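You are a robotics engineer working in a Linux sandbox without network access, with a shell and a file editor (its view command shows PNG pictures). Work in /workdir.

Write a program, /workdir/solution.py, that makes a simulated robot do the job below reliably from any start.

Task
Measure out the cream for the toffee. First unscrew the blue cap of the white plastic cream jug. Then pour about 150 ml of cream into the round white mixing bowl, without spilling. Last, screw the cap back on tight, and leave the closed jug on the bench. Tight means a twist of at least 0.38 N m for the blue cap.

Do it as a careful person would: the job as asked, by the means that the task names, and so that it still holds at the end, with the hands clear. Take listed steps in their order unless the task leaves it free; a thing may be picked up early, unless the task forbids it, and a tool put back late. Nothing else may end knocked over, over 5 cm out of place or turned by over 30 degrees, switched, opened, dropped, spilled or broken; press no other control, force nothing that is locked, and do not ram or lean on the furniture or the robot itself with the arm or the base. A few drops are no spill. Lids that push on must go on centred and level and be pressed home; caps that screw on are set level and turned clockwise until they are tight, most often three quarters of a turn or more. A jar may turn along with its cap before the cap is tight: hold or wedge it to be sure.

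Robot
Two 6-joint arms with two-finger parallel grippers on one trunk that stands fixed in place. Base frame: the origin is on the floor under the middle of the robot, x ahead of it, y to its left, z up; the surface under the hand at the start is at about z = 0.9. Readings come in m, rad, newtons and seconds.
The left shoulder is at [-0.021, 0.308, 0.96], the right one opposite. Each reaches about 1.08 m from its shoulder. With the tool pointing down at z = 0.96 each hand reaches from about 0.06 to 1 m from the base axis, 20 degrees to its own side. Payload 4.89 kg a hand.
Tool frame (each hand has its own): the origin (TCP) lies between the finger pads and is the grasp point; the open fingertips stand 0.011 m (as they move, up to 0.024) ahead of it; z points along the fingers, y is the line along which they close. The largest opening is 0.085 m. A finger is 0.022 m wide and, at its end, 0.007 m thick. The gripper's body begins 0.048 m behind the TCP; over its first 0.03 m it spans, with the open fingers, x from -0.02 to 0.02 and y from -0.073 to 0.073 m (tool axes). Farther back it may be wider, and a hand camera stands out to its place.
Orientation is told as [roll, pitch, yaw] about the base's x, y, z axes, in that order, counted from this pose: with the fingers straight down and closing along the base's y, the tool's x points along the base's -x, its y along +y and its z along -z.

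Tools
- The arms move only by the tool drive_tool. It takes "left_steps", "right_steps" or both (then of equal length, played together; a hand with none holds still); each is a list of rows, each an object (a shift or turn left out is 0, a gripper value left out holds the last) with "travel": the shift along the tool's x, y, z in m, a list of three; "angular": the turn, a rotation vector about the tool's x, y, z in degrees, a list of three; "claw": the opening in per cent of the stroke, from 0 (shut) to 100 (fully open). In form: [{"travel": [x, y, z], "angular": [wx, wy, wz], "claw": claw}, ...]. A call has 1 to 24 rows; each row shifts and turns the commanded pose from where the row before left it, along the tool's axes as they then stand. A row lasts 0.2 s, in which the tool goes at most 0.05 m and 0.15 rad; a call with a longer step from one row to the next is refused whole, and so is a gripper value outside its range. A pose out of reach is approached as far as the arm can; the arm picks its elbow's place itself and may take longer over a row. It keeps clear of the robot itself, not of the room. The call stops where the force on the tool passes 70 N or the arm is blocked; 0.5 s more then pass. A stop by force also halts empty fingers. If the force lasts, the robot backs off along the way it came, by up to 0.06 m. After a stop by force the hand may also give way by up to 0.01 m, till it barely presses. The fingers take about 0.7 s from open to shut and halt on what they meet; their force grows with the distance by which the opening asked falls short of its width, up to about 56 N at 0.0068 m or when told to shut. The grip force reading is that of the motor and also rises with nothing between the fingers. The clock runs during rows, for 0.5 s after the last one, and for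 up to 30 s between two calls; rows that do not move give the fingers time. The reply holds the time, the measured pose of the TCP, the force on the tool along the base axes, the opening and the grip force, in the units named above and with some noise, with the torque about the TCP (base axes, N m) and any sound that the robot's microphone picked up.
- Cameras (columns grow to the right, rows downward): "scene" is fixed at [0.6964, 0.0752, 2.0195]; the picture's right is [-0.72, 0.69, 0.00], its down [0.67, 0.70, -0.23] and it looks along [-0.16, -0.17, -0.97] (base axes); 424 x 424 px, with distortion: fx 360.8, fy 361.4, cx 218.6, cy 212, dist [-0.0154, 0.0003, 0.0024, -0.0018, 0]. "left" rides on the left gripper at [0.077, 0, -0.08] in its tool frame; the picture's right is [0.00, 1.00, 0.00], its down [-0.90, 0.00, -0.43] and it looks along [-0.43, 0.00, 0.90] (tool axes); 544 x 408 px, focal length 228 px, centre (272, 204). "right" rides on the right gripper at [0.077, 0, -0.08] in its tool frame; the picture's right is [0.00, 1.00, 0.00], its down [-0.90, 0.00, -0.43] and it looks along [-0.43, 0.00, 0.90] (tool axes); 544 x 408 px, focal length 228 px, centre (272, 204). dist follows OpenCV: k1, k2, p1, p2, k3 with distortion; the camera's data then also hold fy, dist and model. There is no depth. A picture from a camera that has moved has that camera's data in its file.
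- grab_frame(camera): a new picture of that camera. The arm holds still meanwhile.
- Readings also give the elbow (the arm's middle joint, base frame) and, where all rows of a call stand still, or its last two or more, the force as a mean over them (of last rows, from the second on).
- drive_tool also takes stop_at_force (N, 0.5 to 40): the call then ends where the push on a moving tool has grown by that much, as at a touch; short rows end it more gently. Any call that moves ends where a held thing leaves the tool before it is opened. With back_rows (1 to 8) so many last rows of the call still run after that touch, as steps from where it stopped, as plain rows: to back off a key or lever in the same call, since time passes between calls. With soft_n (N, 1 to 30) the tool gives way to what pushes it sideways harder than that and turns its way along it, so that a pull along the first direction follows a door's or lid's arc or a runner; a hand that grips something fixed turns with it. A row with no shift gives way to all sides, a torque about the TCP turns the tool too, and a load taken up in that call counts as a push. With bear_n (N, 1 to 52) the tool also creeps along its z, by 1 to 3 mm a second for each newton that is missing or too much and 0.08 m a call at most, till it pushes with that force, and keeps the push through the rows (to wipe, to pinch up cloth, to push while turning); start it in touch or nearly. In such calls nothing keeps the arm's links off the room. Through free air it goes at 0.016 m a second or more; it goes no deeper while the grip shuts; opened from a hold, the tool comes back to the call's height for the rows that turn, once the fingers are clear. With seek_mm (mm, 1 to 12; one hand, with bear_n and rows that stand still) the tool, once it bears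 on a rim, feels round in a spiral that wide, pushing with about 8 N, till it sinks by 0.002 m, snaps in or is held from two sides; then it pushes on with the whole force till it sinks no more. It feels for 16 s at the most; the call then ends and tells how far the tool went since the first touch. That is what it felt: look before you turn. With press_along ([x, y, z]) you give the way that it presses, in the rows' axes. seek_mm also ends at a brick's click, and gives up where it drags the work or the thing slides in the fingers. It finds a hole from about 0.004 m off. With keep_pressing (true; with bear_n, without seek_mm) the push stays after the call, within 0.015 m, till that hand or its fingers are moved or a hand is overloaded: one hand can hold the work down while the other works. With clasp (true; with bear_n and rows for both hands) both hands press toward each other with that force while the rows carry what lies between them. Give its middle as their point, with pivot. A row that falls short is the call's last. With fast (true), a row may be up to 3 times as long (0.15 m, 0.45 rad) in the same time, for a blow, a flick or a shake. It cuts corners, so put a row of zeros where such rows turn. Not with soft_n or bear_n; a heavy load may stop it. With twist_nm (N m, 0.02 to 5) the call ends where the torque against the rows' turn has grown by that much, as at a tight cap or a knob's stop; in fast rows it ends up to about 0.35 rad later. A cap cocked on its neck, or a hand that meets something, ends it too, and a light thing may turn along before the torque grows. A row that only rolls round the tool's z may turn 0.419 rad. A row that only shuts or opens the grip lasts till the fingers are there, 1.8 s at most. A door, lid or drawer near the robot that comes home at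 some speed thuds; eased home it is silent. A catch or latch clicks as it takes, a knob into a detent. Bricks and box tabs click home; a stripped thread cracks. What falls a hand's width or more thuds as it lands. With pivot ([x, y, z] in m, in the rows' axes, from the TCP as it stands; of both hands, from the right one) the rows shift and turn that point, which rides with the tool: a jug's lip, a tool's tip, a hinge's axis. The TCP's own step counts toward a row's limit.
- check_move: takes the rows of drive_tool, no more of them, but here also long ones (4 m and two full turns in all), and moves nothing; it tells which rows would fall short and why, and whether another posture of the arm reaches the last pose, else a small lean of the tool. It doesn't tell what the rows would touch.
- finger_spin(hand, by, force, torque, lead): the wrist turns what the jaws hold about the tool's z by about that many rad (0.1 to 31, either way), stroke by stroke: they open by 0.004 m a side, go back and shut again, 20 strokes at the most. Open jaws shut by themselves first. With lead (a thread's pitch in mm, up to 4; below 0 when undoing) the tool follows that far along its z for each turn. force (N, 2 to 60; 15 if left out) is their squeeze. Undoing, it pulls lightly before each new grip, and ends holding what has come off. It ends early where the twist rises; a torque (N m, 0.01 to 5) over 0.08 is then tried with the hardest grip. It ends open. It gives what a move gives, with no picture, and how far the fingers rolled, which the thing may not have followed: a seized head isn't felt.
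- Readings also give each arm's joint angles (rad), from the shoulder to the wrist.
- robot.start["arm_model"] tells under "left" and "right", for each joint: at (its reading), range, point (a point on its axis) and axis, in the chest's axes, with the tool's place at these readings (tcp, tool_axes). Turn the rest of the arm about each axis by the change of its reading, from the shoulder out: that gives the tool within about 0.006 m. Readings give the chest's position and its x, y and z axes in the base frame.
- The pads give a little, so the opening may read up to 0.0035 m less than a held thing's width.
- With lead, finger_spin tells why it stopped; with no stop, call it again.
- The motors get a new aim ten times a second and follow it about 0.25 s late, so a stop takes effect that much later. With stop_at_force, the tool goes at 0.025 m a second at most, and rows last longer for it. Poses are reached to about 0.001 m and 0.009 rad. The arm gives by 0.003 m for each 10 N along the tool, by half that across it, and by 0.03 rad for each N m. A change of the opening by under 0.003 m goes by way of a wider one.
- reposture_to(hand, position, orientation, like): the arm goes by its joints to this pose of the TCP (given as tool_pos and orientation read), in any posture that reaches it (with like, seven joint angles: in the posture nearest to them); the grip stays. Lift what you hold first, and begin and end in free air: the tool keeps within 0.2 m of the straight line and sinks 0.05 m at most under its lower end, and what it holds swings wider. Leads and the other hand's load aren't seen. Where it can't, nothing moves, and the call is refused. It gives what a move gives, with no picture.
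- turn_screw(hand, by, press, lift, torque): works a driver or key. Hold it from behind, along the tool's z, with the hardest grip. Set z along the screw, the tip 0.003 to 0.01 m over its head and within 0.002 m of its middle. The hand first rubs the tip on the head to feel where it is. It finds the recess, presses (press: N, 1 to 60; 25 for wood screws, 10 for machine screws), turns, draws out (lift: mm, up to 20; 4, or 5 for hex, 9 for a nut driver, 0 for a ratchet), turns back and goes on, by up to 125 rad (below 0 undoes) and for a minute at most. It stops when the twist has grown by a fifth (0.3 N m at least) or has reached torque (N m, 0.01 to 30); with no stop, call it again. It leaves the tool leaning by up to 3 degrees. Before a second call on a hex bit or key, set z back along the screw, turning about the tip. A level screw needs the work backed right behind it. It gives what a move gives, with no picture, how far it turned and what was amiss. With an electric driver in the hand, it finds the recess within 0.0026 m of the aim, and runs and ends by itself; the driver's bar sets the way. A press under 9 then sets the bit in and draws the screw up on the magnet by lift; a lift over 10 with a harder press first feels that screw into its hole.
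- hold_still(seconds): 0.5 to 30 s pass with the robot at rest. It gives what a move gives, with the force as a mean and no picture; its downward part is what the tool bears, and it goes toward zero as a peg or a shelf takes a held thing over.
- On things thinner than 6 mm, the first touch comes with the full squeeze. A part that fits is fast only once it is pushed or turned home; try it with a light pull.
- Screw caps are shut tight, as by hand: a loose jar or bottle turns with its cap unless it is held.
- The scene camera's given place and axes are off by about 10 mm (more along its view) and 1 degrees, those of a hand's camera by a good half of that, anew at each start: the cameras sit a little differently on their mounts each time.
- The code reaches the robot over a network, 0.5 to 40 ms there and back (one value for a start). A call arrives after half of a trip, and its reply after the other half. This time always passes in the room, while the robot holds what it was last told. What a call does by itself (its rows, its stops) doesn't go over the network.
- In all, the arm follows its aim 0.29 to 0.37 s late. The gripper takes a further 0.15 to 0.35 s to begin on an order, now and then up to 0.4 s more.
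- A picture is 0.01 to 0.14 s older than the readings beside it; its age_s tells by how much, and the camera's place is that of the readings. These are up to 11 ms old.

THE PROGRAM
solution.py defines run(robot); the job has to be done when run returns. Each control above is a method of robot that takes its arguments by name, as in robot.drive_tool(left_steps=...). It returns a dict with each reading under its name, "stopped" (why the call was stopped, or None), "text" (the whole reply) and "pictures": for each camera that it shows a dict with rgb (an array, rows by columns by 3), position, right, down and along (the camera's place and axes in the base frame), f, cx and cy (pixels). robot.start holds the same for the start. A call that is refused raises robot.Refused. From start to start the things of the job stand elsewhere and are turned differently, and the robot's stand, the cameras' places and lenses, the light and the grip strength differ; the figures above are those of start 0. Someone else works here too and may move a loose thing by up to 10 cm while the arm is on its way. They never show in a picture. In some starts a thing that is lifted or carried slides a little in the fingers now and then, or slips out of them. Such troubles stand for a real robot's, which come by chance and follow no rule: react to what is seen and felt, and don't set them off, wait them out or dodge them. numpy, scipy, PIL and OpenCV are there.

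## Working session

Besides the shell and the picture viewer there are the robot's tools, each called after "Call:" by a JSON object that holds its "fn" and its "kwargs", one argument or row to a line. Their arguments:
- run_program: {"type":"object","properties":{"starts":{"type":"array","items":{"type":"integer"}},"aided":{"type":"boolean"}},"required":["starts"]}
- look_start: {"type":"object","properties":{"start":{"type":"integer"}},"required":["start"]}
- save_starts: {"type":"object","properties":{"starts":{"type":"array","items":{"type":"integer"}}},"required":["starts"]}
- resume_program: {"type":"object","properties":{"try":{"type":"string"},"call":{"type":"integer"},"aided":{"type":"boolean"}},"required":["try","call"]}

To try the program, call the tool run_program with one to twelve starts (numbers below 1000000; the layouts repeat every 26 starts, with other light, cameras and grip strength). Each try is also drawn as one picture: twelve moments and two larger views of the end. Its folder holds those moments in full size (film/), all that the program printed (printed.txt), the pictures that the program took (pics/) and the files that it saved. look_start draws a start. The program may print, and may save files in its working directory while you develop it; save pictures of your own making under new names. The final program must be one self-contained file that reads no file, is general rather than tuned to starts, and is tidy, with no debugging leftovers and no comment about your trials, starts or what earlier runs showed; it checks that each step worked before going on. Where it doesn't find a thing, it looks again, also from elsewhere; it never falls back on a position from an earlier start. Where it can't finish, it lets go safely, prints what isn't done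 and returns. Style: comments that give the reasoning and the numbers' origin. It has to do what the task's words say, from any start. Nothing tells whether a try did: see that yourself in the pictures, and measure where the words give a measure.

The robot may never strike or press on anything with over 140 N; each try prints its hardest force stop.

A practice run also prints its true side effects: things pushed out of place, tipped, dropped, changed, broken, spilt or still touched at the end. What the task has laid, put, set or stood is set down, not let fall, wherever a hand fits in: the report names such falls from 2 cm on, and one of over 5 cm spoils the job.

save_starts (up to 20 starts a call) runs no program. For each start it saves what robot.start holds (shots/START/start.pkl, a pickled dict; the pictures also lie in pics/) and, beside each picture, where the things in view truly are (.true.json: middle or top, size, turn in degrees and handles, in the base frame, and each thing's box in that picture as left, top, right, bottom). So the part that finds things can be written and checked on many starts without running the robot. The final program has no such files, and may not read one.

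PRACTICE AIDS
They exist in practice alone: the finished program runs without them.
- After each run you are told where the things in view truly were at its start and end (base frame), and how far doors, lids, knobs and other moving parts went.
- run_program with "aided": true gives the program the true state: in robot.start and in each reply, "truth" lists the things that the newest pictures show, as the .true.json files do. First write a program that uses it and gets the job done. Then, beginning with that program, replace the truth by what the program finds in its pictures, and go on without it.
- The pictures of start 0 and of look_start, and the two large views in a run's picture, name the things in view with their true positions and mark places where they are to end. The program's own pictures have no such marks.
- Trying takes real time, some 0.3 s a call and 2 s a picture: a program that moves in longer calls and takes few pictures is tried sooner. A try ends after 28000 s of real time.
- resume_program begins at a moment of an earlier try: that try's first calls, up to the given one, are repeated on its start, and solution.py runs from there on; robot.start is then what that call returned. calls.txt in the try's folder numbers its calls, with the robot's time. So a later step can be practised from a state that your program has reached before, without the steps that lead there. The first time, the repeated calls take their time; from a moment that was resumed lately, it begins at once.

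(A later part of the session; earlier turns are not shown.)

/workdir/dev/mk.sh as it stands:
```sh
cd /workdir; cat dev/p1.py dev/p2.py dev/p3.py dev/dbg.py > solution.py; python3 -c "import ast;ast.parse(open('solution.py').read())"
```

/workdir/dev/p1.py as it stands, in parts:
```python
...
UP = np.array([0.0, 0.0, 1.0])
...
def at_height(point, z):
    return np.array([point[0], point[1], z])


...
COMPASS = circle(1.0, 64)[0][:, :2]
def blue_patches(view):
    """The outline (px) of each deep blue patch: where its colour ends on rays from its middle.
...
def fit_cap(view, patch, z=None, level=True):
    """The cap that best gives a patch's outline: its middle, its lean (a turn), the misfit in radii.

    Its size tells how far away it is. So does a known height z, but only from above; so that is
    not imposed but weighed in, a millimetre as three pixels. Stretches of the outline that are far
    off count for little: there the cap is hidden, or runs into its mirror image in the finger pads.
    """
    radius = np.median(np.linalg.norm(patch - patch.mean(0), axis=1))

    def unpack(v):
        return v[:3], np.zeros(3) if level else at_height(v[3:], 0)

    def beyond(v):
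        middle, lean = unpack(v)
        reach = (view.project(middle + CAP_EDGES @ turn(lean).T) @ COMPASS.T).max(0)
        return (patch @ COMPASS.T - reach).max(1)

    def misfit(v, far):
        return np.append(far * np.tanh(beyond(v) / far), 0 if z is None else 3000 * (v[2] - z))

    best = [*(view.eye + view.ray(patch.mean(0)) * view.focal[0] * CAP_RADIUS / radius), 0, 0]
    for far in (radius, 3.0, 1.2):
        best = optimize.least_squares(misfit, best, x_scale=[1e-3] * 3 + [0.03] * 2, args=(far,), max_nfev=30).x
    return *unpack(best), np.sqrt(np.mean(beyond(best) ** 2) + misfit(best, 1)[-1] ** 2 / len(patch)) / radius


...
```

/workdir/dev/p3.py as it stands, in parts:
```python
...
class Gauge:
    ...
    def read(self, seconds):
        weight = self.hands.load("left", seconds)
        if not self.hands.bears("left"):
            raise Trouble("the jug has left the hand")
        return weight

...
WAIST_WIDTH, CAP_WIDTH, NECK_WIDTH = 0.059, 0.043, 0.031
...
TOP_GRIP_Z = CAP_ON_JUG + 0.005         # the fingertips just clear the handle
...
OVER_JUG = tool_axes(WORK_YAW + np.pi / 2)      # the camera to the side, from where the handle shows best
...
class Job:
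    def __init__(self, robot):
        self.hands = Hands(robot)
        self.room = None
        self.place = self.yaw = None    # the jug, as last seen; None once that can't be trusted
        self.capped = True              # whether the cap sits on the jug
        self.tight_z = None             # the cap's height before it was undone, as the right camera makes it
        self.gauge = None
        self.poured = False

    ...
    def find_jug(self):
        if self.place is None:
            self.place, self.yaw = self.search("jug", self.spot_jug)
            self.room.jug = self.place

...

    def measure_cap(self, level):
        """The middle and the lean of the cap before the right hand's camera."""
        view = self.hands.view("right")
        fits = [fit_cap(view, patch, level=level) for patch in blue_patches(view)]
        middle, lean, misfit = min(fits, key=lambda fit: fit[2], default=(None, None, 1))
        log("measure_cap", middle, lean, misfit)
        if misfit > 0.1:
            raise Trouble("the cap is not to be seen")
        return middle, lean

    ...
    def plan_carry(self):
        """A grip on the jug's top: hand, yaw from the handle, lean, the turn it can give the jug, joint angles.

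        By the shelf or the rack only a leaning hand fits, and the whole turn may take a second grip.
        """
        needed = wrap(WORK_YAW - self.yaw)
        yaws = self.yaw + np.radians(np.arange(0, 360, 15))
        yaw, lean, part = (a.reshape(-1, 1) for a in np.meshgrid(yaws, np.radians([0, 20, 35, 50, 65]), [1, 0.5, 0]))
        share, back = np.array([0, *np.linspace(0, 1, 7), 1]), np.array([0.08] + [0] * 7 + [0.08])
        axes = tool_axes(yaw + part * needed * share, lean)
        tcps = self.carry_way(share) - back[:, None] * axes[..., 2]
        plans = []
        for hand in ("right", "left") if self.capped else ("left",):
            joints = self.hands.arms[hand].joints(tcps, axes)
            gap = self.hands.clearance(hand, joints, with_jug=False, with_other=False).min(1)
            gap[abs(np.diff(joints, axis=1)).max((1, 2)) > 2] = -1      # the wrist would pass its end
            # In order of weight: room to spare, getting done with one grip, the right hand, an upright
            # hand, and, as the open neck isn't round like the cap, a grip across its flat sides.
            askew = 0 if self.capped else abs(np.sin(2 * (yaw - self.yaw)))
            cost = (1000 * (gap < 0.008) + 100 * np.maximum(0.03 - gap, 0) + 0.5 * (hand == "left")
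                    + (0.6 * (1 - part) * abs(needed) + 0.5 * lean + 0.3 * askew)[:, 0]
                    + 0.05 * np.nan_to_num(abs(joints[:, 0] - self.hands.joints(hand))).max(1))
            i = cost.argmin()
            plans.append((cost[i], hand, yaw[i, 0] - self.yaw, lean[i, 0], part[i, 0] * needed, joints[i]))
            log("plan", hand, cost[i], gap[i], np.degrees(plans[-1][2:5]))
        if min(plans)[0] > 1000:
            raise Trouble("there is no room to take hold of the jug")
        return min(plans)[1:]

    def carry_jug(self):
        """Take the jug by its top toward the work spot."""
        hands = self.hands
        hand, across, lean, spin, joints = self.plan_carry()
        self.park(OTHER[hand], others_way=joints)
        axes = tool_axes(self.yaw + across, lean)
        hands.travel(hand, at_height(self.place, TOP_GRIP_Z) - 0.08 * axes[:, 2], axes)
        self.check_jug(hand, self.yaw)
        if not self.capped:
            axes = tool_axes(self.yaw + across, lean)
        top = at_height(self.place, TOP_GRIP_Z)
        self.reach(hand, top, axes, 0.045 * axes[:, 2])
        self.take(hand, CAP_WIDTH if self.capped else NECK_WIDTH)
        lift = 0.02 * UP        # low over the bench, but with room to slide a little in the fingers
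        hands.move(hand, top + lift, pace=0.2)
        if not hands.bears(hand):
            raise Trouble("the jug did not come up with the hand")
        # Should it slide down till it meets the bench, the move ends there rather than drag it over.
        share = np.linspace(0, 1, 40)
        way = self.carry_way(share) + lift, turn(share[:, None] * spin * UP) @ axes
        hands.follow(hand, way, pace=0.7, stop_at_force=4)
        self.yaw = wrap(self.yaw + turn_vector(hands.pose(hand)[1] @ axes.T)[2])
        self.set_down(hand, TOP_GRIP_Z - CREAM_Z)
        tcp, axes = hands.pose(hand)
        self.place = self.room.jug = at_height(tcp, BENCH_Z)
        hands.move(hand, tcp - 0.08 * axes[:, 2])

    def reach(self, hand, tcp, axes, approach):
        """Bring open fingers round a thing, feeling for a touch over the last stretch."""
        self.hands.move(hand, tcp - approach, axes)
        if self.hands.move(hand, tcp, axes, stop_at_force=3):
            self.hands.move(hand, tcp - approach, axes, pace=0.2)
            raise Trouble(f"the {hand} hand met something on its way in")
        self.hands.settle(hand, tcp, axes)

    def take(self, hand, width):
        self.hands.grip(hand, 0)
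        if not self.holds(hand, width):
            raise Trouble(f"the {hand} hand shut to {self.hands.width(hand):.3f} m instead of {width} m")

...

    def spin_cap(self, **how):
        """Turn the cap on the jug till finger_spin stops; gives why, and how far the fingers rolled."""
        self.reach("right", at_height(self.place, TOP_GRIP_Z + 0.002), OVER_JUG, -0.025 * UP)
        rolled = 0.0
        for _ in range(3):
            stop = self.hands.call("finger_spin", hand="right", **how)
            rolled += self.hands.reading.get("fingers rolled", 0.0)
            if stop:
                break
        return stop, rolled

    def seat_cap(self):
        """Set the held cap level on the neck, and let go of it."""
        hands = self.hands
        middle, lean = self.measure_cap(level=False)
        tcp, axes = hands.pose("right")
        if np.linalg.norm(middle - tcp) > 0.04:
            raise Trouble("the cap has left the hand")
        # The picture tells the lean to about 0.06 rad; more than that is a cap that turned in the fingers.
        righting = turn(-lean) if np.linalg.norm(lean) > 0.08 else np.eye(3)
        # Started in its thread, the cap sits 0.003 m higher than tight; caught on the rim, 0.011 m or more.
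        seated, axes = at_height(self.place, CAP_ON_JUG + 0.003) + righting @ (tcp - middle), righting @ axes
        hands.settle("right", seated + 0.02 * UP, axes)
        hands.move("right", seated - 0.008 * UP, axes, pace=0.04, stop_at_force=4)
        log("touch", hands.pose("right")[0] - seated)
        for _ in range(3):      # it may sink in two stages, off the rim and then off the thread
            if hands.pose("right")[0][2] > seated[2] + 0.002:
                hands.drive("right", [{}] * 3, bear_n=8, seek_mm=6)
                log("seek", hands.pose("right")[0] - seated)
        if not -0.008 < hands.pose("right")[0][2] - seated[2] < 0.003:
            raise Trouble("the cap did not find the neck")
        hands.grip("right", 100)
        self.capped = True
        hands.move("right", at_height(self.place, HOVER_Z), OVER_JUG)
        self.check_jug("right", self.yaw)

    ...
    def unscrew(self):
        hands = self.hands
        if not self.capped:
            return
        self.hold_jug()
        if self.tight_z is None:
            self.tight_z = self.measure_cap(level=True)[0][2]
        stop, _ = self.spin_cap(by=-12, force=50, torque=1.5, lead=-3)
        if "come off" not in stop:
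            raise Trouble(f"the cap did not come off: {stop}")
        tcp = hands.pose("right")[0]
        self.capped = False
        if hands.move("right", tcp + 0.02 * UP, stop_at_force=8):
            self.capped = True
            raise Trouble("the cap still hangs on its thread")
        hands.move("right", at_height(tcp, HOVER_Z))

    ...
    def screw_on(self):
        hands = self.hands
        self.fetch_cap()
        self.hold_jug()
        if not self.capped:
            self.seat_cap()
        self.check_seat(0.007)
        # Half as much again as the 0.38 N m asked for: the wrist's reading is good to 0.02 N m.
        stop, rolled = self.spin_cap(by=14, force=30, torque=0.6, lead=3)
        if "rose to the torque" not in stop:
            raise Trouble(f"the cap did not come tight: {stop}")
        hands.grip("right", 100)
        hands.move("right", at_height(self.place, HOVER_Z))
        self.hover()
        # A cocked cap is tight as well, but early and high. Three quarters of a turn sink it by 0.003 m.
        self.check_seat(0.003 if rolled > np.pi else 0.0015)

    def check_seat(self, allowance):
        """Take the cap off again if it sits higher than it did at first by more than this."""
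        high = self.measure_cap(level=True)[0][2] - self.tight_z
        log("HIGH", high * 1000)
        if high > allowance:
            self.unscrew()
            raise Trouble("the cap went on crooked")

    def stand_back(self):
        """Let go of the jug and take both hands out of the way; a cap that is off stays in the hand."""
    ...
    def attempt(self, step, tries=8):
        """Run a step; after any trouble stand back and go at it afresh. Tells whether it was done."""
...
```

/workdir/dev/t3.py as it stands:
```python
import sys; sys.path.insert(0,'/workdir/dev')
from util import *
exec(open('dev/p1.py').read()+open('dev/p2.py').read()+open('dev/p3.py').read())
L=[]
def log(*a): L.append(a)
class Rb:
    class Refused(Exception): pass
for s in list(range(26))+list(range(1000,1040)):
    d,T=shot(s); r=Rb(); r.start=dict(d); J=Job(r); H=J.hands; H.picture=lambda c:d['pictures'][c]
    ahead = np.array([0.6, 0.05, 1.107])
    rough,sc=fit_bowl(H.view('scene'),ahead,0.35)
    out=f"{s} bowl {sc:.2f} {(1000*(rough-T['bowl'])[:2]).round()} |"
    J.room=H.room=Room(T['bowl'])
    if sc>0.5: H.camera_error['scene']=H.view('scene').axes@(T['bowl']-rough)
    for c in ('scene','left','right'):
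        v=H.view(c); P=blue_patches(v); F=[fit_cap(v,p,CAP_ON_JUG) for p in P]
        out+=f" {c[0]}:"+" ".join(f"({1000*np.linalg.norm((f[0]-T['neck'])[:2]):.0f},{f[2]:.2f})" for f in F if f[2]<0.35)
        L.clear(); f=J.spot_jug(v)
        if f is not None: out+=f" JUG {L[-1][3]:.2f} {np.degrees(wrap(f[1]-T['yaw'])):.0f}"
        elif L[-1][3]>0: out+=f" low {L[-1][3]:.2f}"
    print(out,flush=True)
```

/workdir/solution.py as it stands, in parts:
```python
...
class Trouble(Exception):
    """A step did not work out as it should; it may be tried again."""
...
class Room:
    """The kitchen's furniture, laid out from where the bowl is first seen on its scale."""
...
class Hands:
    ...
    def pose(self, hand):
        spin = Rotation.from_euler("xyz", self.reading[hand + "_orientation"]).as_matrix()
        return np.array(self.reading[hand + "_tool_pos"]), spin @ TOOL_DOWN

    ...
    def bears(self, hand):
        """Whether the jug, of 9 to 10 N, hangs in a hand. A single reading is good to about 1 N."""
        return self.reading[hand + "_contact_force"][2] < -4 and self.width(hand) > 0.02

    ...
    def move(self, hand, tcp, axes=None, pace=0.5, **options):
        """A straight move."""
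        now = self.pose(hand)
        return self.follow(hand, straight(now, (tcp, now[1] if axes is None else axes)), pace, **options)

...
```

View /workdir/dev/m.png

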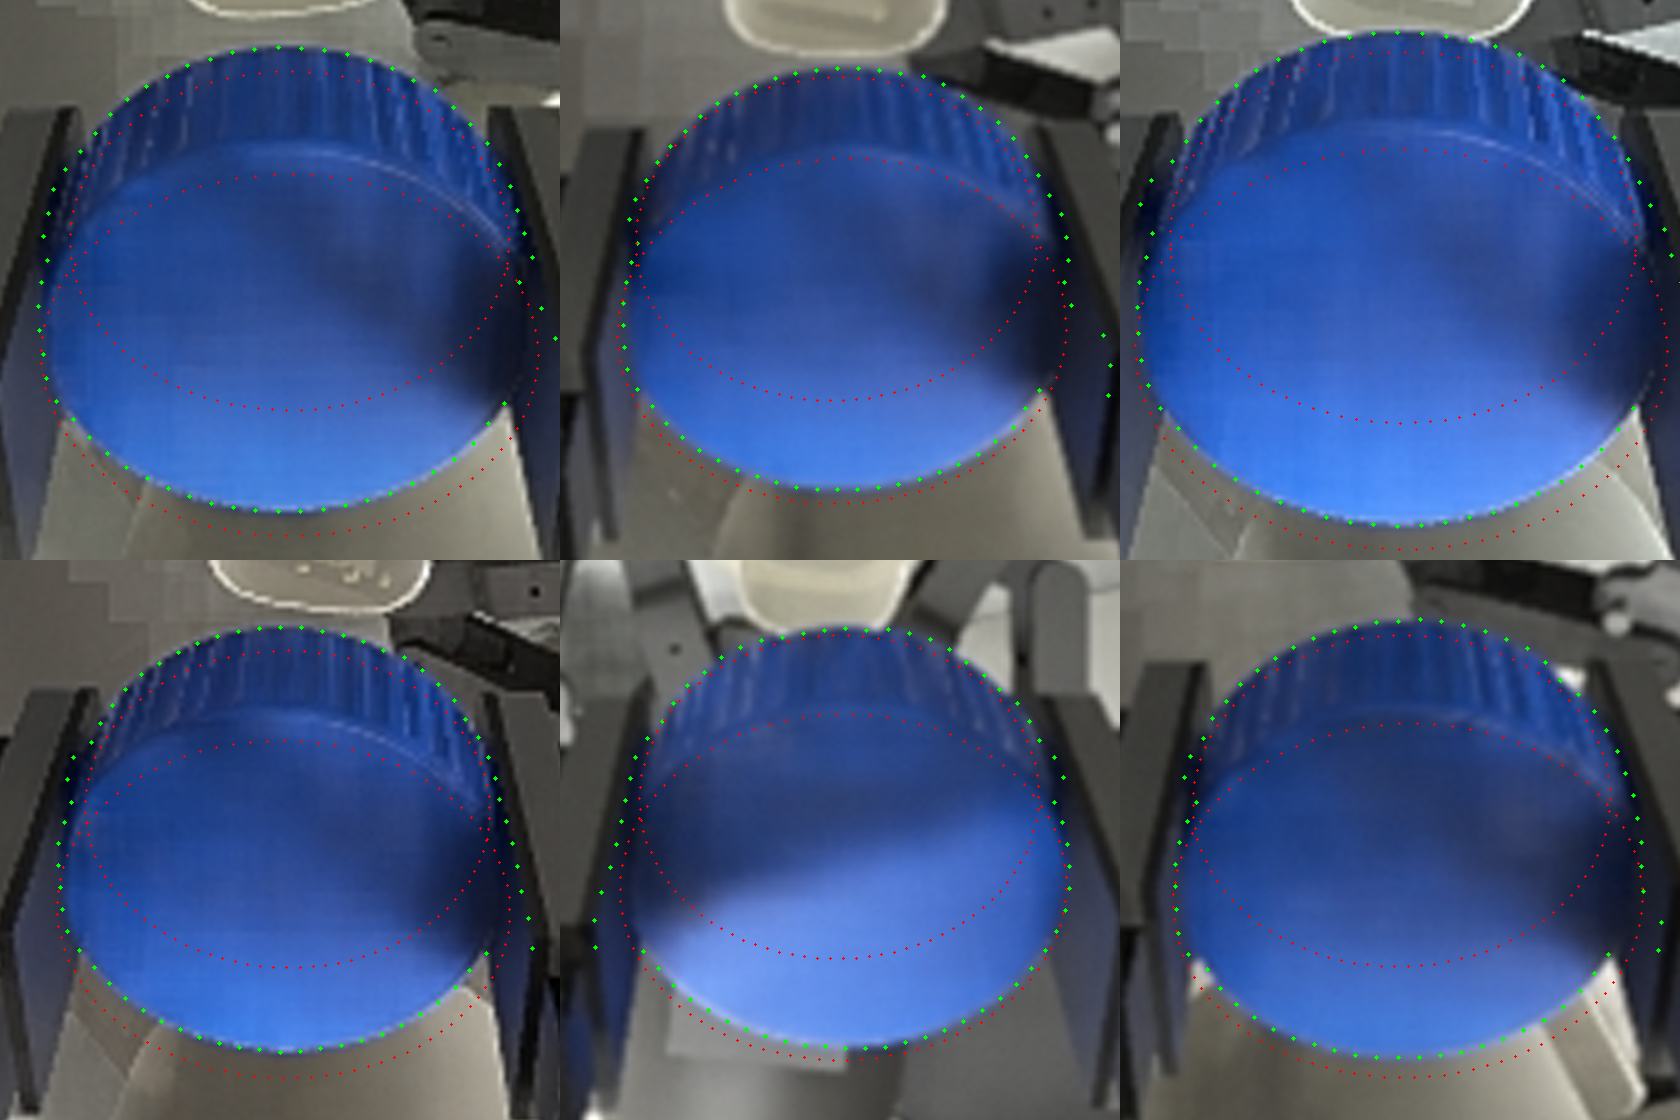

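```bash
cd /workdir; cat > dev/ed.py <<'EOF'
def sub(f, pairs):
    s=open(f).read()
    for a,b in pairs:
        assert s.count(a)==1,(s.count(a),a)
        s=s.replace(a,b)
    open(f,'w').write(s)
EOF
python3 - <<'EOF'
import sys; sys.path.insert(0,'dev')
from ed import sub
sub('dev/p1.py',[("""Stretches of the outline that are far
    off count for little: there the cap is hidden, or runs into its mirror image in the finger pads.""","""Stretches of the outline that are far
    off count for little: there the cap is hidden, or runs into something else that is blue.""")])
sub('dev/p3.py',[
('''    def measure_cap(self, level):
        """The middle and the lean of the cap before the right hand's camera."""
        view = self.hands.view("right")
        fits = [fit_cap(view, patch, level=level) for patch in blue_patches(view)]
''','''    def measure_cap(self, held):
        """The middle and the lean of the cap before the right hand's camera."""
        view = self.hands.view("right")
        # The glossy pads mirror a held cap, so its outline is no good to the left and right.
        arcs = abs(COMPASS[:, 1]) >= (0.55 if held else 0)
        fits = [fit_cap(view, patch[arcs], level=not held) for patch in blue_patches(view)]
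        fits = [fit for fit in fits if np.linalg.norm(fit[0] - self.hands.pose("right")[0]) < (0.04 if held else 0.12)]
'''),
('''        if np.linalg.norm(middle - tcp) > 0.04:
            raise Trouble("the cap has left the hand")
''',''),
('self.measure_cap(level=False)','self.measure_cap(held=True)'),
('self.tight_z = self.measure_cap(level=True)','self.tight_z = self.measure_cap(held=False)'),
('high = self.measure_cap(level=True)','high = self.measure_cap(held=False)'),
('lean to about 0.06 rad','lean to about 0.05 rad'),
('np.linalg.norm(lean) > 0.08','np.linalg.norm(lean) > 0.07'),
('''        self.tight_z = None ''','''        self.screwed = True             # and whether it is in its thread, rather than loose
        self.tight_z = None '''),
('''        for hand in ("right", "left") if self.capped else ("left",):
''','''        # A cap that is loose or off belongs in the right hand, which leaves the open jug to the left.
        for hand in ("right", "left") if self.screwed else ("right",) if self.capped else ("left",):
'''),
('''        if not hands.bears(hand):
            raise Trouble("the jug did not come up with the hand")
        # Should''','''        if not hands.bears(hand):
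            self.capped = self.screwed
            raise Trouble("the jug did not come up with the hand")
        # Should'''),
('''    def spin_cap(self, **how):
        """Turn the cap on the jug till finger_spin stops; gives why, and how far the fingers rolled."""
        self.reach("right", at_height(self.place, TOP_GRIP_Z + 0.002), OVER_JUG, -0.025 * UP)
''','''    def reach_cap(self):
        self.reach("right", at_height(self.place, TOP_GRIP_Z + 0.002), OVER_JUG, -0.025 * UP)

    def spin_cap(self, **how):
        """Turn the cap on the jug till finger_spin stops; gives why, and how far the fingers rolled."""
'''),
('''        stop, _ = self.spin_cap(by=-12, force=50, torque=1.5, lead=-3)
        if "come off" not in stop:
            raise Trouble(f"the cap did not come off: {stop}")
        tcp = hands.pose("right")[0]
        self.capped = False
        if hands.move("right", tcp + 0.02 * UP, stop_at_force=8):
            self.capped = True
''','''        self.reach_cap()
        # A loose cap is only lifted off: turned back any further, it would take the jug along.
        if not (self.screwed and "come off" in self.spin_cap(by=-12, force=50, torque=1.5, lead=-3)[0]):
            self.take("right", CAP_WIDTH)
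        tcp = hands.pose("right")[0]
        self.capped = self.screwed = False
        if hands.move("right", tcp + 0.02 * UP, stop_at_force=8):
            self.capped = self.screwed = True
'''),
('''        # Half as much''','''        self.reach_cap()
        self.screwed = True
        # Half as much'''),
])
EOF
grep -n " 20[5-9]\.\| 21[0-2]\." runs/020_start23/calls.txt
cat > dev/x0.py <<'EOF'

def resumed(robot, left, right, bowl, scene=(0, 0, 0), **state):
    job = Job(robot); h = job.hands
    h.camera_error.update(left=np.array(left), right=np.array(right))
    h.camera_error["scene"] = h.view("scene").axes @ np.array(scene, float)
    job.room = h.room = Room(np.array(bowl))
    for k, v in state.items(): setattr(job, k, v)
    job.room.jug = job.place
    return job
EOF
cat > dev/x1.py <<'EOF'

def _run(robot):
    global WORK_SPOT, WORK_YAW
    job = resumed(robot, [-0.0009, -0.0102, 0.0108], [-0.0051, 0.0021, -0.0021], [0.635, 0.178, 1.107], place=np.array([0.5149, -0.1235, 0.9]), yaw=np.radians(-22), screwed=False, tight_z=1.1425)
    log("=== loose cap")
    if not job.attempt(job.unscrew, 2): return
    log("=== lay down")
    job.attempt(job.lay_cap_down, 3)
    job.stand_back()
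    log("=== displace")
    keep = WORK_SPOT, WORK_YAW
    WORK_SPOT, WORK_YAW = np.array([-0.16, -0.2, 0]), np.radians(-60)
    def displace():
        job.find_jug(); job.carry_jug()
    job.attempt(displace, 2)
    WORK_SPOT, WORK_YAW = keep
    job.stand_back()
    log("=== screw on")
    job.attempt(job.screw_on, 4)
    job.stand_back()
EOF
cat > dev/pl.sh <<'EOF'
sed 's/np.float64//g; s/array//g; s/: the force on the tool changed by as much as was asked.*/ TOUCH/' /workdir/runs/$1/printed.txt | grep -v "weigh 2 " | cut -c1-170 | awk '/ true /{k=$3 $4; v=$0; sub(/^\[[0-9]+\]/,"",v); if(last[k]==v) next; last[k]=v} {print}'
EOF
sh dev/mk.sh; cat dev/x0.py dev/x1.py >> solution.py; (python3 dev/t3.py > /tmp/t3.txt 2>&1 &)
```

```text
68:68 205.3 s drive_tool
69:69 206.7 s drive_tool
70:70 208.5 s drive_tool
71:71 208.5 s grab_frame
72:72 210.1 s drive_tool
73:73 211.6 s drive_tool
74:74 212.6 s drive_tool
```

Call:
{"fn": "resume_program", "kwargs": {
  "try": "020_start23",
  "call": 71,
  "aided": true
}}

```text
start 23: the program ran to its end; ended at 267 s after 28 calls; force stops 0; side effects: cream jug is still touched; cream jug/cap is still touched; picture: runs/021_start23/film.png
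truly, at the start (base frame, m): cream jug middle [0.566, -0.24, 1.024], turned 163.0 degrees; white mixing bowl middle [0.642, 0.172, 1.042], turned 180.0 degrees; blue cap middle [0.576, -0.243, 1.144], turned 163.0 degrees; pin magnet middle [0.762, 0.102, 1.316], turned 0.0 degrees; bench scale tare key middle [0.5, 0.101, 0.939], slid to -0.0 (shut 0.0, open 0.002); bench scale power key middle [0.5, 0.241, 0.939], slid to -0.0 (shut 0.0, open 0.002); round cake tin middle [0.435, -0.612, 1.183], turned -140.0 degrees
truly, at the end (base frame, m): cream jug middle [0.524, -0.127, 1.024], turned -18.0 degrees; white mixing bowl middle [0.642, 0.172, 1.042], turned 180.0 degrees; blue cap middle [0.514, -0.124, 1.147], turned 174.0 degrees; bench scale tare key middle [0.5, 0.101, 0.939], slid to -0.0 (shut 0.0, open 0.002); bench scale middle [0.603, 0.172, 0.939], turned -90.0 degrees; pin magnet middle [0.762, 0.102, 1.316], turned 0.0 degrees; bench scale power key middle [0.5, 0.241, 0.939], slid to -0.0 (shut 0.0, open 0.002); perforated utensil pot middle [0.841, -0.12, 1.399], turned -163.0 degrees; nozzle tub middle [0.885, -0.012, 1.383], turned -180.0 degrees
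truly, parts that move: bench scale tare key slides from 0 (shut) to 2 (open) mm: -0 at the start, -0 to -0 on the way, -0 at the end; bench scale power key slides from 0 (shut) to 2 (open) mm: -0 at the start, -0 to -0 on the way, -0 at the end; hob power key slides from 0 (shut) to 2 (open) mm: -0 at the start, -0 to -0 on the way, -0 at the end; hob plus key slides from 0 (shut) to 2 (open) mm: -0 at the start, -0 to -0 on the way, -0 at the end; hob minus key slides from 0 (shut) to 2 (open) mm: -0 at the start, -0 to -0 on the way, -0 at the end
[0]     true cream jug [0.525, -0.129, 1.024] -23.000 0
[0]     true blue cap [0.515, -0.124, 1.147] 167.000 0
[0] === loose cap
[216]   STOP drive_tool stopped in row 2 (right hand): the force on the tool changed by as much as was asked; the commanded pose now l 
unscrew: the cap still hangs on its thread
[229]     true cream jug [0.525, -0.129, 1.024] -22.000 0
[229]     true blue cap [0.515, -0.125, 1.147] 167.000 0
[229] spot_cap [(array([ 0.5056, -0.1134,  1.144 ]), np.float64(0.01))]
[229] spot_jug [ 0.5001 -0.1134  0.9   ] -0.349 0.691 [0.6909]
[233]     true cream jug [0.525, -0.129, 1.024] -22.000 0
[233]     true blue cap [0.515, -0.125, 1.147] 167.000 0
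[233] spot_cap [(array([ 0.5142, -0.1244,  1.1442]), np.float64(0.015))]
[233] check_jug [ 0.5142 -0.1244  1.1442] [ 0.5132 -0.1259  0.9   ] -21.000 0.754 was [ 0.5001 -0.1134  0.9   ] -20.000
[238]     true cream jug [0.525, -0.129, 1.024] -22.000 0
[238]     true blue cap [0.515, -0.125, 1.147] 167.000 0
[238] spot_cap [(array([ 0.5144, -0.1242,  1.1442]), np.float64(0.016))]
[238] check_jug [ 0.5144 -0.1242  1.1442] [ 0.5139 -0.1252  0.9   ] -21.000 0.750 was [ 0.5142 -0.1244  0.9   ] -21.000
[245]     true cream jug [0.525, -0.128, 1.024] -22.000 0
[245]     true blue cap [0.515, -0.124, 1.147] 167.000 0
[245] spot_cap [(array([ 0.515 , -0.1232,  1.1442]), np.float64(0.025))]
[245] check_jug [ 0.515  -0.1232  1.1442] [ 0.514  -0.1257  0.9   ] -20.000 0.628 was [ 0.5144 -0.1242  0.9   ] -21.000
[264]   STOP finger_spin the twist at the wrist rose to the torque asked for -0.192
[267]   STOP drive_tool stopped in row 2 (right hand): the force on the tool changed by as much as was asked; the commanded pose now l 
unscrew: the cap still hangs on its thread
[267] END real 67.134 cpu 4.010
```

```bash
cd /workdir; sh dev/pl.sh $(ls runs | tail -1); cut -d'|' -f2 /tmp/t3.txt | sed 's/ l:.*//' | tr '\n' ';'
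```

```text
[0]     true cream jug [0.525, -0.129, 1.024] -23.000 0
[0]     true blue cap [0.515, -0.124, 1.147] 167.000 0
[0] === loose cap
[216]   STOP drive_tool stopped in row 2 (right hand) TOUCH
unscrew: the cap still hangs on its thread
[229]     true cream jug [0.525, -0.129, 1.024] -22.000 0
[229]     true blue cap [0.515, -0.125, 1.147] 167.000 0
[229] spot_cap [(([ 0.5056, -0.1134,  1.144 ]), (0.01))]
[229] spot_jug [ 0.5001 -0.1134  0.9   ] -0.349 0.691 [0.6909]
[233] spot_cap [(([ 0.5142, -0.1244,  1.1442]), (0.015))]
[233] check_jug [ 0.5142 -0.1244  1.1442] [ 0.5132 -0.1259  0.9   ] -21.000 0.754 was [ 0.5001 -0.1134  0.9   ] -20.000
[238] spot_cap [(([ 0.5144, -0.1242,  1.1442]), (0.016))]
[238] check_jug [ 0.5144 -0.1242  1.1442] [ 0.5139 -0.1252  0.9   ] -21.000 0.750 was [ 0.5142 -0.1244  0.9   ] -21.000
[245]     true cream jug [0.525, -0.128, 1.024] -22.000 0
[245]     true blue cap [0.515, -0.124, 1.147] 167.000 0
[245] spot_cap [(([ 0.515 , -0.1232,  1.1442]), (0.025))]
[245] check_jug [ 0.515  -0.1232  1.1442] [ 0.514  -0.1257  0.9   ] -20.000 0.628 was [ 0.5144 -0.1242  0.9   ] -21.000
[264]   STOP finger_spin the twist at the wrist rose to the torque asked for -0.192
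[267]   STOP drive_tool stopped in row 2 (right hand) TOUCH
unscrew: the cap still hangs on its thread
[267] END real 67.134 cpu 4.010
 s:(8,0.02) JUG 0.73 1; s:(8,0.03) JUG 0.56 -1; s:(9,0.02) JUG 0.76 -3; s:(9,0.02) JUG 0.67 2; s:(5,0.02) JUG 0.72 3; s:(7,0.03) JUG 0.56 0; s:(3,0.03) JUG 0.84 -0; s:(6,0.01) JUG 0.61 -6; s:(2,0.01) JUG 0.68 0; s:(12,0.03) JUG 0.86 -3; s:(0,0.01) JUG 0.74 -1; s:(9,0.03) JUG 0.71 0; s:(10,0.01) JUG 0.68 -2; s:(11,0.02) JUG 0.87 4; s:(4,0.02) JUG 0.68 4; s:(6,0.02) JUG 0.76 -3; s:(7,0.02) JUG 0.63 2; s:(7,0.02) JUG 0.72 2; s:(6,0.02) JUG 0.65 -1; s:(9,0.02) JUG 0.85 2; s:(5,0.01) JUG 0.78 0; s:(5,0.03) JUG 0.72 2; s:(15,0.03) JUG 0.73 -1; s:(7,0.01) JUG 0.57 -2; s:(13,0.03) JUG 0.64 -0; s:(14,0.03) JUG 0.75 -3; s:; s:(11,0.03) JUG 0.71 3; s:(2,0.02) JUG 0.68 2; s:(2,0.02) JUG 0.87 4; s:(6,0.02) JUG 0.69 3; s:(5,0.02) JUG 0.77 -2; s:(10,0.02) JUG 0.70 2; s:(4,0.03) JUG 0.76 4; s:(5,0.03) JUG 0.72 1; s:(9,0.03) JUG 0.69 1; s:(1,0.01) JUG 0.73 -1; s:(6,0.01) JUG 0.58 -2; s:(3,0.01) JUG 0.74 -5; s:(4,0.01) JUG 0.57 -18; s:(1,0.04) JUG 0.80 -1; s:(9,0.02) JUG 0.77 -3; s:(1,0.00) JUG 0.73 1; s:(8,0.03) JUG 0.81 -3; s:(6,0.01) JUG 0.66 2; s:(2,0.02) JUG 0.74 0; s:(5,0.03) JUG 0.68 1; s:(4,0.02) JUG 0.74 -1; s:(7,0.01) JUG 0.68 -1; s:(6,0.01) JUG 0.76 1; s:(11,0.02) JUG 0.71 3; s:(7,0.01) JUG 0.77 3; s:(3,0.02) JUG 0.75 2; s:(6,0.01) JUG 0.68 4; s:(4,0.02) JUG 0.63 2; s:(4,0.01) JUG 0.89 1; s:(1,0.01) JUG 0.85 -2; s:(12,0.02) JUG 0.78 2; s:(1,0.01) JUG 0.69 4; s:(3,0.01) JUG 0.65 1; s:(3,0.02) JUG 0.71 -1; s:; s:(9,0.04) JUG 0.79 -0; s:(2,0.02) JUG 0.78 0; s:(5,0.02) JUG 0.78 -5; s:(2,0.02) JUG 0.68 -3;
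```

```bash
cd /workdir; ls; ls dev; wc -l dev/p1.py dev/p2.py dev/p3.py dev/dbg.py; cat dev/mk.sh; cat dev/pl.sh
```

```text
dev
pics
runs
shots
solution.py
start0
cam.py
dbg.py
e1.py
e2.py
e3.py
e4.py
e5.py
e6.py
e7.py
e8.py
e9.py
ed.py
kin.py
lib0.py
m.png
m2.png
mk.sh
mont.py
p1.py
p2.py
p3.py
pl.sh
sc0.png
sc1.png
sc2.png
summ.py
t1.py
t2.py
t3.py
t4.py
t5.py
t6.py
t7.py
t_bowl.py
t_plan.py
t_pour.py
t_pour2.py
t_scene.py
util.py
x0.py
x1.py
  284 dev/p1.py
  305 dev/p2.py
  623 dev/p3.py
   36 dev/dbg.py
 1248 total
cd /workdir; cat dev/p1.py dev/p2.py dev/p3.py dev/dbg.py > solution.py; python3 -c "import ast;ast.parse(open('solution.py').read())"
sed 's/np.float64//g; s/array//g; s/: the force on the tool changed by as much as was asked.*/ TOUCH/' /workdir/runs/$1/printed.txt | grep -v "weigh 2 " | cut -c1-170 | awk '/ true /{k=$3 $4; v=$0; sub(/^\[[0-9]+\]/,"",v); if(last[k]==v) next; last[k]=v} {print}'
```

```bash
cd /workdir; cat dev/p1.py
```

```text
import cv2
import numpy as np
from scipy import ndimage, optimize
from scipy.spatial.transform import Rotation, Slerp

UP = np.array([0.0, 0.0, 1.0])
TOOL_DOWN = np.diag([-1.0, 1.0, -1.0])      # the tool's axes at orientation [0, 0, 0]
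OTHER = {"left": "right", "right": "left"}
BENCH_Z = 0.9

# The jug (m), measured in its own frame: origin under the neck, x toward the handle. Each level
# is a rounded rectangle |x|^n + |y / 0.8|^n = h^n with the half length h listed here.
JUG_LEVELS = [0.0, 0.002, 0.008, 0.115, 0.128, 0.14, 0.152, 0.162, 0.19, 0.2, 0.212, 0.222, 0.248]
JUG_HALF = [0.044, 0.052, 0.055, 0.055, 0.053, 0.048, 0.041, 0.038, 0.0355, 0.033, 0.025, 0.018, 0.017]
JUG_ASPECT, JUG_POWER, JUG_HEIGHT = 0.8, 3.5, 0.248
HANDLE_LINE = [(0.02, 0.218), (0.036, 0.215), (0.052, 0.208), (0.061, 0.193), (0.068, 0.174),
               (0.068, 0.155), (0.066, 0.135), (0.055, 0.117)]           # (x, z) of its middle
HANDLE_RADIUS = 0.008
CAP_RADIUS, CAP_HEIGHT = 0.0211, 0.014
CAP_ON_JUG = BENCH_Z + 0.244                # height of the cap's middle when it is tight
CAP_ON_BENCH = BENCH_Z + CAP_HEIGHT / 2
BOWL_RADIUS, BOWL_HEIGHT, SCALE_HEIGHT = 0.096, 0.129, 0.078
# Edges of an open finger as the hand's camera sees them (tool frame, mm): six of the pad, one of its link.
FINGER_EDGES = np.array([
    [(11, 49.5, -23), (11, 49.5, 10.7)], [(11, 49.5, 10.7), (11, 42.5, 10.7)], [(11, 42.5, 10.7), (-11, 42.5, 10.7)],
    [(-11, 42.5, 10.7), (-11, 42.5, -23)], [(11, 43.9, 10.7), (11, 43.9, -23)], [(11, 44, -24.3), (11, 49.5, -24.3)],
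    [(13, 44.5, -28.5), (13, 33, -41)]])


def unit(v):
    return v / np.linalg.norm(v, axis=-1, keepdims=True)


def turn(vector):
    return Rotation.from_rotvec(vector.reshape(-1, 3)).as_matrix().reshape(*vector.shape, 3)


def turn_vector(matrix):
    return Rotation.from_matrix(matrix).as_rotvec()


def heading(angle):
    return np.stack([np.cos(angle), np.sin(angle), np.zeros_like(angle)], -1)


def wrap(angle):
    return (angle + np.pi) % (2 * np.pi) - np.pi


def at_height(point, z):
    return np.array([point[0], point[1], z])


def lattice(reach, step, depth=0.0):
    """Shifts on a grid, up to `reach` either way in x and y and `depth` in z."""
    axes = [np.arange(-round(r / step), round(r / step) + 1) * step for r in (reach, reach, depth)]
    return np.stack(np.meshgrid(*axes), -1).reshape(-1, 3)


class View:
    """A picture with its camera, and the direction of the edges in it."""

    def __init__(self, picture):
        self.rgb = np.asarray(picture["rgb"], np.float32)
        self.eye = np.array(picture["position"], float)
        self.axes = np.array([picture["right"], picture["down"], picture["along"]], float)
        self.focal = np.array([picture["f"], picture.get("fy", picture["f"])])
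        self.centre = np.array([picture["cx"], picture["cy"]]) - 0.5
        self.dist = np.array(picture.get("dist", np.zeros(5)), float)
        # Edges are kept as twice their angle, so it is all one which side is the brighter, and
        # with a strength that levels off just above the picture's grain, so that a faint edge of
        # the white jug on a highlight counts as much as a hard one.
        soft = cv2.GaussianBlur(self.rgb, (0, 0), 1.0)
        gx, gy = (cv2.Sobel(soft, cv2.CV_32F, a, 1 - a) / 8 for a in (1, 0))
        power = (gx * gx + gy * gy).sum(2)
        grain = max(2.0, 6 * np.percentile(power, 25))
        self.edges = np.dstack([(gx * gx - gy * gy).sum(2), (2 * gx * gy).sum(2)]) / (power + grain)[..., None]
        self.free = np.ones(power.shape, np.float32)

    def distort(self, flat):
        k1, k2, p1, p2, k3 = self.dist
        x, y = flat[..., 0], flat[..., 1]
        r = x * x + y * y
        gain = 1 + r * (k1 + r * (k2 + r * k3))
        return np.stack([x * gain + 2 * p1 * x * y + p2 * (r + 2 * x * x),
                         y * gain + 2 * p2 * x * y + p1 * (r + 2 * y * y)], -1)

    def project(self, points):
        local = (points - self.eye) @ self.axes.T
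        flat = np.clip(local[..., :2] / np.maximum(local[..., 2:], 1e-3), -2, 2)
        return (self.distort(flat) if self.dist.any() else flat) * self.focal + self.centre

    def ray(self, pixels):
        flat = (pixels - self.centre) / self.focal
        ideal = flat
        for _ in range(4):
            ideal = ideal + flat - self.distort(ideal)
        return unit(np.concatenate([ideal, np.ones_like(ideal[..., :1])], -1) @ self.axes)

    def sample(self, image, points):
        """The image's values at a 2-d array of points in space; zero outside the picture."""
        return cv2.remap(image, self.project(points).astype(np.float32), None, cv2.INTER_LINEAR)

    def hide(self, balls, radii):
        """Leave out of every match what these balls (the robot's own parts) cover."""
        for ball, radius in zip(balls, radii):
            sight = unit(ball - self.eye)
            if sight @ self.axes[2] > 0.3 and np.linalg.norm(ball - self.eye) > 2 * radius:
                ring = ball + radius * unit(np.cross(sight, COMPASS @ self.axes[:2]))
                cv2.fillConvexPoly(self.free, cv2.convexHull(self.project(ring).astype(np.int32)), 0)
        self.edges *= self.free[..., None]

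    def match(self, points, tangents, shifts, blur=0.0):
        """For each shift of a curve in space, how well edges run along it: 1 all round, 0 by chance.

        Up to half of the curve may be hidden at no cost.
        """
        edges = cv2.GaussianBlur(self.edges, (0, 0), blur) if blur else self.edges
        field = np.dstack([edges, self.free])
        a, b = unit(self.project(points + 1e-3 * tangents) - self.project(points) + 1e-9).T
        scores = []
        for i in range(0, len(shifts), 2000):
            seen = self.sample(field, shifts[i:i + 2000, None] + points)
            agreement = seen[..., 0] @ (b * b - a * a) - seen[..., 1] @ (2 * a * b)
            scores.append(agreement / np.maximum(seen[..., 2].sum(1), len(points) / 2))
        return np.concatenate(scores)


def mount_error(view, tcp, axes):
    """Where a hand camera truly sits, less where it is said to (its own axes), from the open fingers.

    Their edges have to lie on edges, the pads' faces on something dark, and the pads' sides, which
    catch the light, on something lighter. The mount's half degree of tilt is left: it is absorbed
    at the pads, and makes only 1 mm at 0.1 m beyond them.
    """
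    def both(points):
        return np.vstack([points, points * [1, -1, 1]]) / 1000 @ axes.T

    outline = both(np.vstack([np.linspace(a, b, 14)[1:-1] for a, b in FINGER_EDGES]))
    tangents = unit(both(np.repeat(FINGER_EDGES[:, 1] - FINGER_EDGES[:, 0], 12, 0)))
    far_face, face, side = (both(np.linspace((x, y, -21), (x, y, 8), 8)) for x, y in ((-8, 42.5), (7, 42.5), (11, 46.8)))
    light = np.log((view.rgb.mean(2) + 5) / (np.median(view.rgb) + 5))
    best = np.zeros(3)
    for reach, step in ((0.018, 0.0012), (0.0018, 0.0003)):
        errors = best + lattice(reach, step, 2 * reach)
        shifts = tcp - errors @ view.axes
        fits = view.match(tcp + outline, tangents, shifts - tcp, blur=1.5)
        a, b, c = (np.vstack([view.sample(light, part[:, None] + line) for part in np.array_split(shifts, 4)])
                   for line in (far_face, face, side))
        scores = fits + (np.clip(c - b, -0.4, 0.4) - np.clip(a, -0.4, 0)).mean(1)
        best = errors[scores.argmax()]
    return best, fits[scores.argmax()]


def circle(radius, count):
    angles = np.linspace(0, 2 * np.pi, count, endpoint=False)
    return radius * heading(angles), heading(angles + np.pi / 2)


CAP_EDGES = np.vstack([circle(CAP_RADIUS, 90)[0] + s * CAP_HEIGHT / 2 * UP for s in (-1, 1)])
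COMPASS = circle(1.0, 64)[0][:, :2]


def blue_patches(view):
    """The outline (px) of each deep blue patch: where its colour ends on rays from its middle.

    The arms' pale blue covers have nearly as much green as blue, and so drop out.
    """
    red, green, blue = np.moveaxis(cv2.GaussianBlur(view.rgb, (0, 0), 0.7), 2, 0)
    depth = blue - (red + green) / 2
    labels, _ = ndimage.label((depth > 35) & (blue > 1.25 * green) & (blue > 1.5 * red))
    steps = np.arange(0, 100, 0.1)
    patches = []
    for label in 1 + np.flatnonzero(np.bincount(labels.ravel())[1:] >= 40):
        middle = np.argwhere(labels == label).mean(0)[::-1]
        colour = cv2.remap(depth, (middle + steps[:, None, None] * COMPASS).astype(np.float32), None, cv2.INTER_LINEAR)
        # Shade dims the colour gently; at the outline it more than halves within three pixels.
        outside = colour[30:] < np.maximum(0.45 * colour[:-30], 15)
        patches.append(middle + steps[30 + outside.argmax(0), None] * COMPASS)
    return patches


def fit_cap(view, patch, z=None, level=True):
    """The cap that best gives a patch's outline: its middle, its lean (a turn), the misfit in radii.

    Its size tells how far away it is. So does a known height z, but only from above; so that is
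    not imposed but weighed in, a millimetre as three pixels. Stretches of the outline that are far
    off count for little: there the cap is hidden, or runs into something else that is blue.
    """
    radius = np.median(np.linalg.norm(patch - patch.mean(0), axis=1))

    def unpack(v):
        return v[:3], np.zeros(3) if level else at_height(v[3:], 0)

    def beyond(v):
        middle, lean = unpack(v)
        reach = (view.project(middle + CAP_EDGES @ turn(lean).T) @ COMPASS.T).max(0)
        return (patch @ COMPASS.T - reach).max(1)

    def misfit(v, far):
        return np.append(far * np.tanh(beyond(v) / far), 0 if z is None else 3000 * (v[2] - z))

    best = [*(view.eye + view.ray(patch.mean(0)) * view.focal[0] * CAP_RADIUS / radius), 0, 0]
    for far in (radius, 3.0, 1.2):
        best = optimize.least_squares(misfit, best, x_scale=[1e-3] * 3 + [0.03] * 2, args=(far,), max_nfev=30).x
    return *unpack(best), np.sqrt(np.mean(beyond(best) ** 2) + misfit(best, 1)[-1] ** 2 / len(patch)) / radius


def fit_bowl(view, near, reach):
    """The middle of the bowl's rim within `reach` of a point and at its height, and how well it fits."""
    rim, tangents = circle(BOWL_RADIUS, 90)
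    inside = np.vstack([0.4 * rim[::6], 0.8 * rim[::3]])
    white = (view.rgb.min(2) > np.median(view.rgb.min(2))) * view.free
    for shifts in (lattice(reach, 0.003), lattice(0.004, 0.001)):
        scores = view.match(near + rim, tangents, shifts)
        if reach > 2 * BOWL_RADIUS:     # a wide search takes in the pan, which is as round but not white inside
            shares = [view.sample(white, near + part[:, None] + inside).mean(1) for part in np.array_split(shifts, 4)]
            scores *= np.minimum(np.concatenate(shares) / 0.6, 1)
        near = near + shifts[scores.argmax()]
    return near, scores.max()


def jug_excess(points):
    """How far points (jug frame) lie outside the jug's body, sideways; below zero inside."""
    x, y, z = np.moveaxis(points, -1, 0)
    size = (abs(x) ** JUG_POWER + abs(y / JUG_ASPECT) ** JUG_POWER) ** (1 / JUG_POWER)
    return size - np.interp(z, JUG_LEVELS, JUG_HALF, left=0, right=0)


def jug_surface():
    """Points and normals of the body on a grid of level by angle, and of the handle's middle line."""
    levels = np.linspace(0, JUG_HEIGHT, 100)
    ring = heading(np.linspace(0, 2 * np.pi, 121))
    ring = ring / np.linalg.norm(ring, JUG_POWER, axis=1, keepdims=True) * [1, JUG_ASPECT, 0]
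    body = np.interp(levels, JUG_LEVELS, JUG_HALF)[:, None, None] * ring + levels[:, None, None] * UP
    normals = unit(np.cross(np.gradient(body, axis=1), np.gradient(body, axis=0)))
    knots = np.insert(np.array(HANDLE_LINE), 1, 0, axis=1)
    handle = np.vstack([np.linspace(a, b, 8, endpoint=False) for a, b in zip(knots, knots[1:])])
    return body, normals, handle


JUG_BODY, JUG_NORMALS, JUG_HANDLE = jug_surface()


def jug_outline(eye, place, yaw, capped):
    """The edges that an upright jug shows to a camera: points and tangents in the base frame."""
    spin = turn(yaw * UP)
    eye = (eye - place) @ spin
    # The body's outline is where its surface turns away from the camera.
    facing = ((eye - JUG_BODY) * JUG_NORMALS).sum(2) > 0
    grazing = np.zeros_like(facing)
    grazing[1:] |= facing[1:] != facing[:-1]
    grazing[:, 1:] |= facing[:, 1:] != facing[:, :-1]
    along = unit(np.gradient(JUG_HANDLE, axis=0))
    across = HANDLE_RADIUS * unit(np.cross(along, eye - JUG_HANDLE))
    points = [JUG_BODY[grazing], JUG_HANDLE + across, JUG_HANDLE - across]
    tangents = [unit(np.cross(JUG_NORMALS[grazing], eye - JUG_BODY[grazing])), along, along]
    if not capped:
        points.append(JUG_BODY[-1])
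        tangents.append(unit(np.gradient(JUG_BODY[-1], axis=0)))
    points, tangents = np.vstack(points), np.vstack(tangents)
    # Drop what the body or the cap hides, and thin the rest to an even spacing as it is seen.
    sight = unit(eye - points)
    seen = jug_excess(points[:, None] + sight[:, None] * np.linspace(0, 0.25, 26)[:, None]).min(1) > -0.001
    at_top = points + sight * (JUG_HEIGHT - points[:, 2:]) / sight[:, 2:]
    if capped:
        seen &= np.hypot(at_top[:, 0], at_top[:, 1]) > CAP_RADIUS + 0.002
    keep = np.flatnonzero(seen)[np.unique(np.round(at_top[seen] / 0.002), axis=0, return_index=True)[1]]
    return place + points[keep] @ spin.T, tangents[keep] @ spin.T


def fit_jug(view, place, reach, capped, yaw=None):
    """Place and yaw of the jug within `reach` of a place (and 30 degrees of a yaw), and how well it fits."""
    first_turns = np.arange(-180, 180, 10) if yaw is None else np.arange(-30, 31, 10)
    place, yaw, score = at_height(place, BENCH_Z), yaw or 0.0, 0.0
    stages = ((lattice(reach, 0.004), first_turns, 1.0),
              (lattice(0.006, 0.0015), np.arange(-12, 13, 4), 0.0),
              (lattice(0.002, 0.0005), np.arange(-3, 4), 0.0))
    for shifts, turns, blur in stages:
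        yaws = yaw + np.radians(turns)
        scores = np.array([view.match(*jug_outline(view.eye, place, a, capped), shifts, blur) for a in yaws])
        i, j = np.unravel_index(scores.argmax(), scores.shape)
        place, yaw, score = place + shifts[j], wrap(yaws[i]), scores[i, j]
    return place, yaw, score
```

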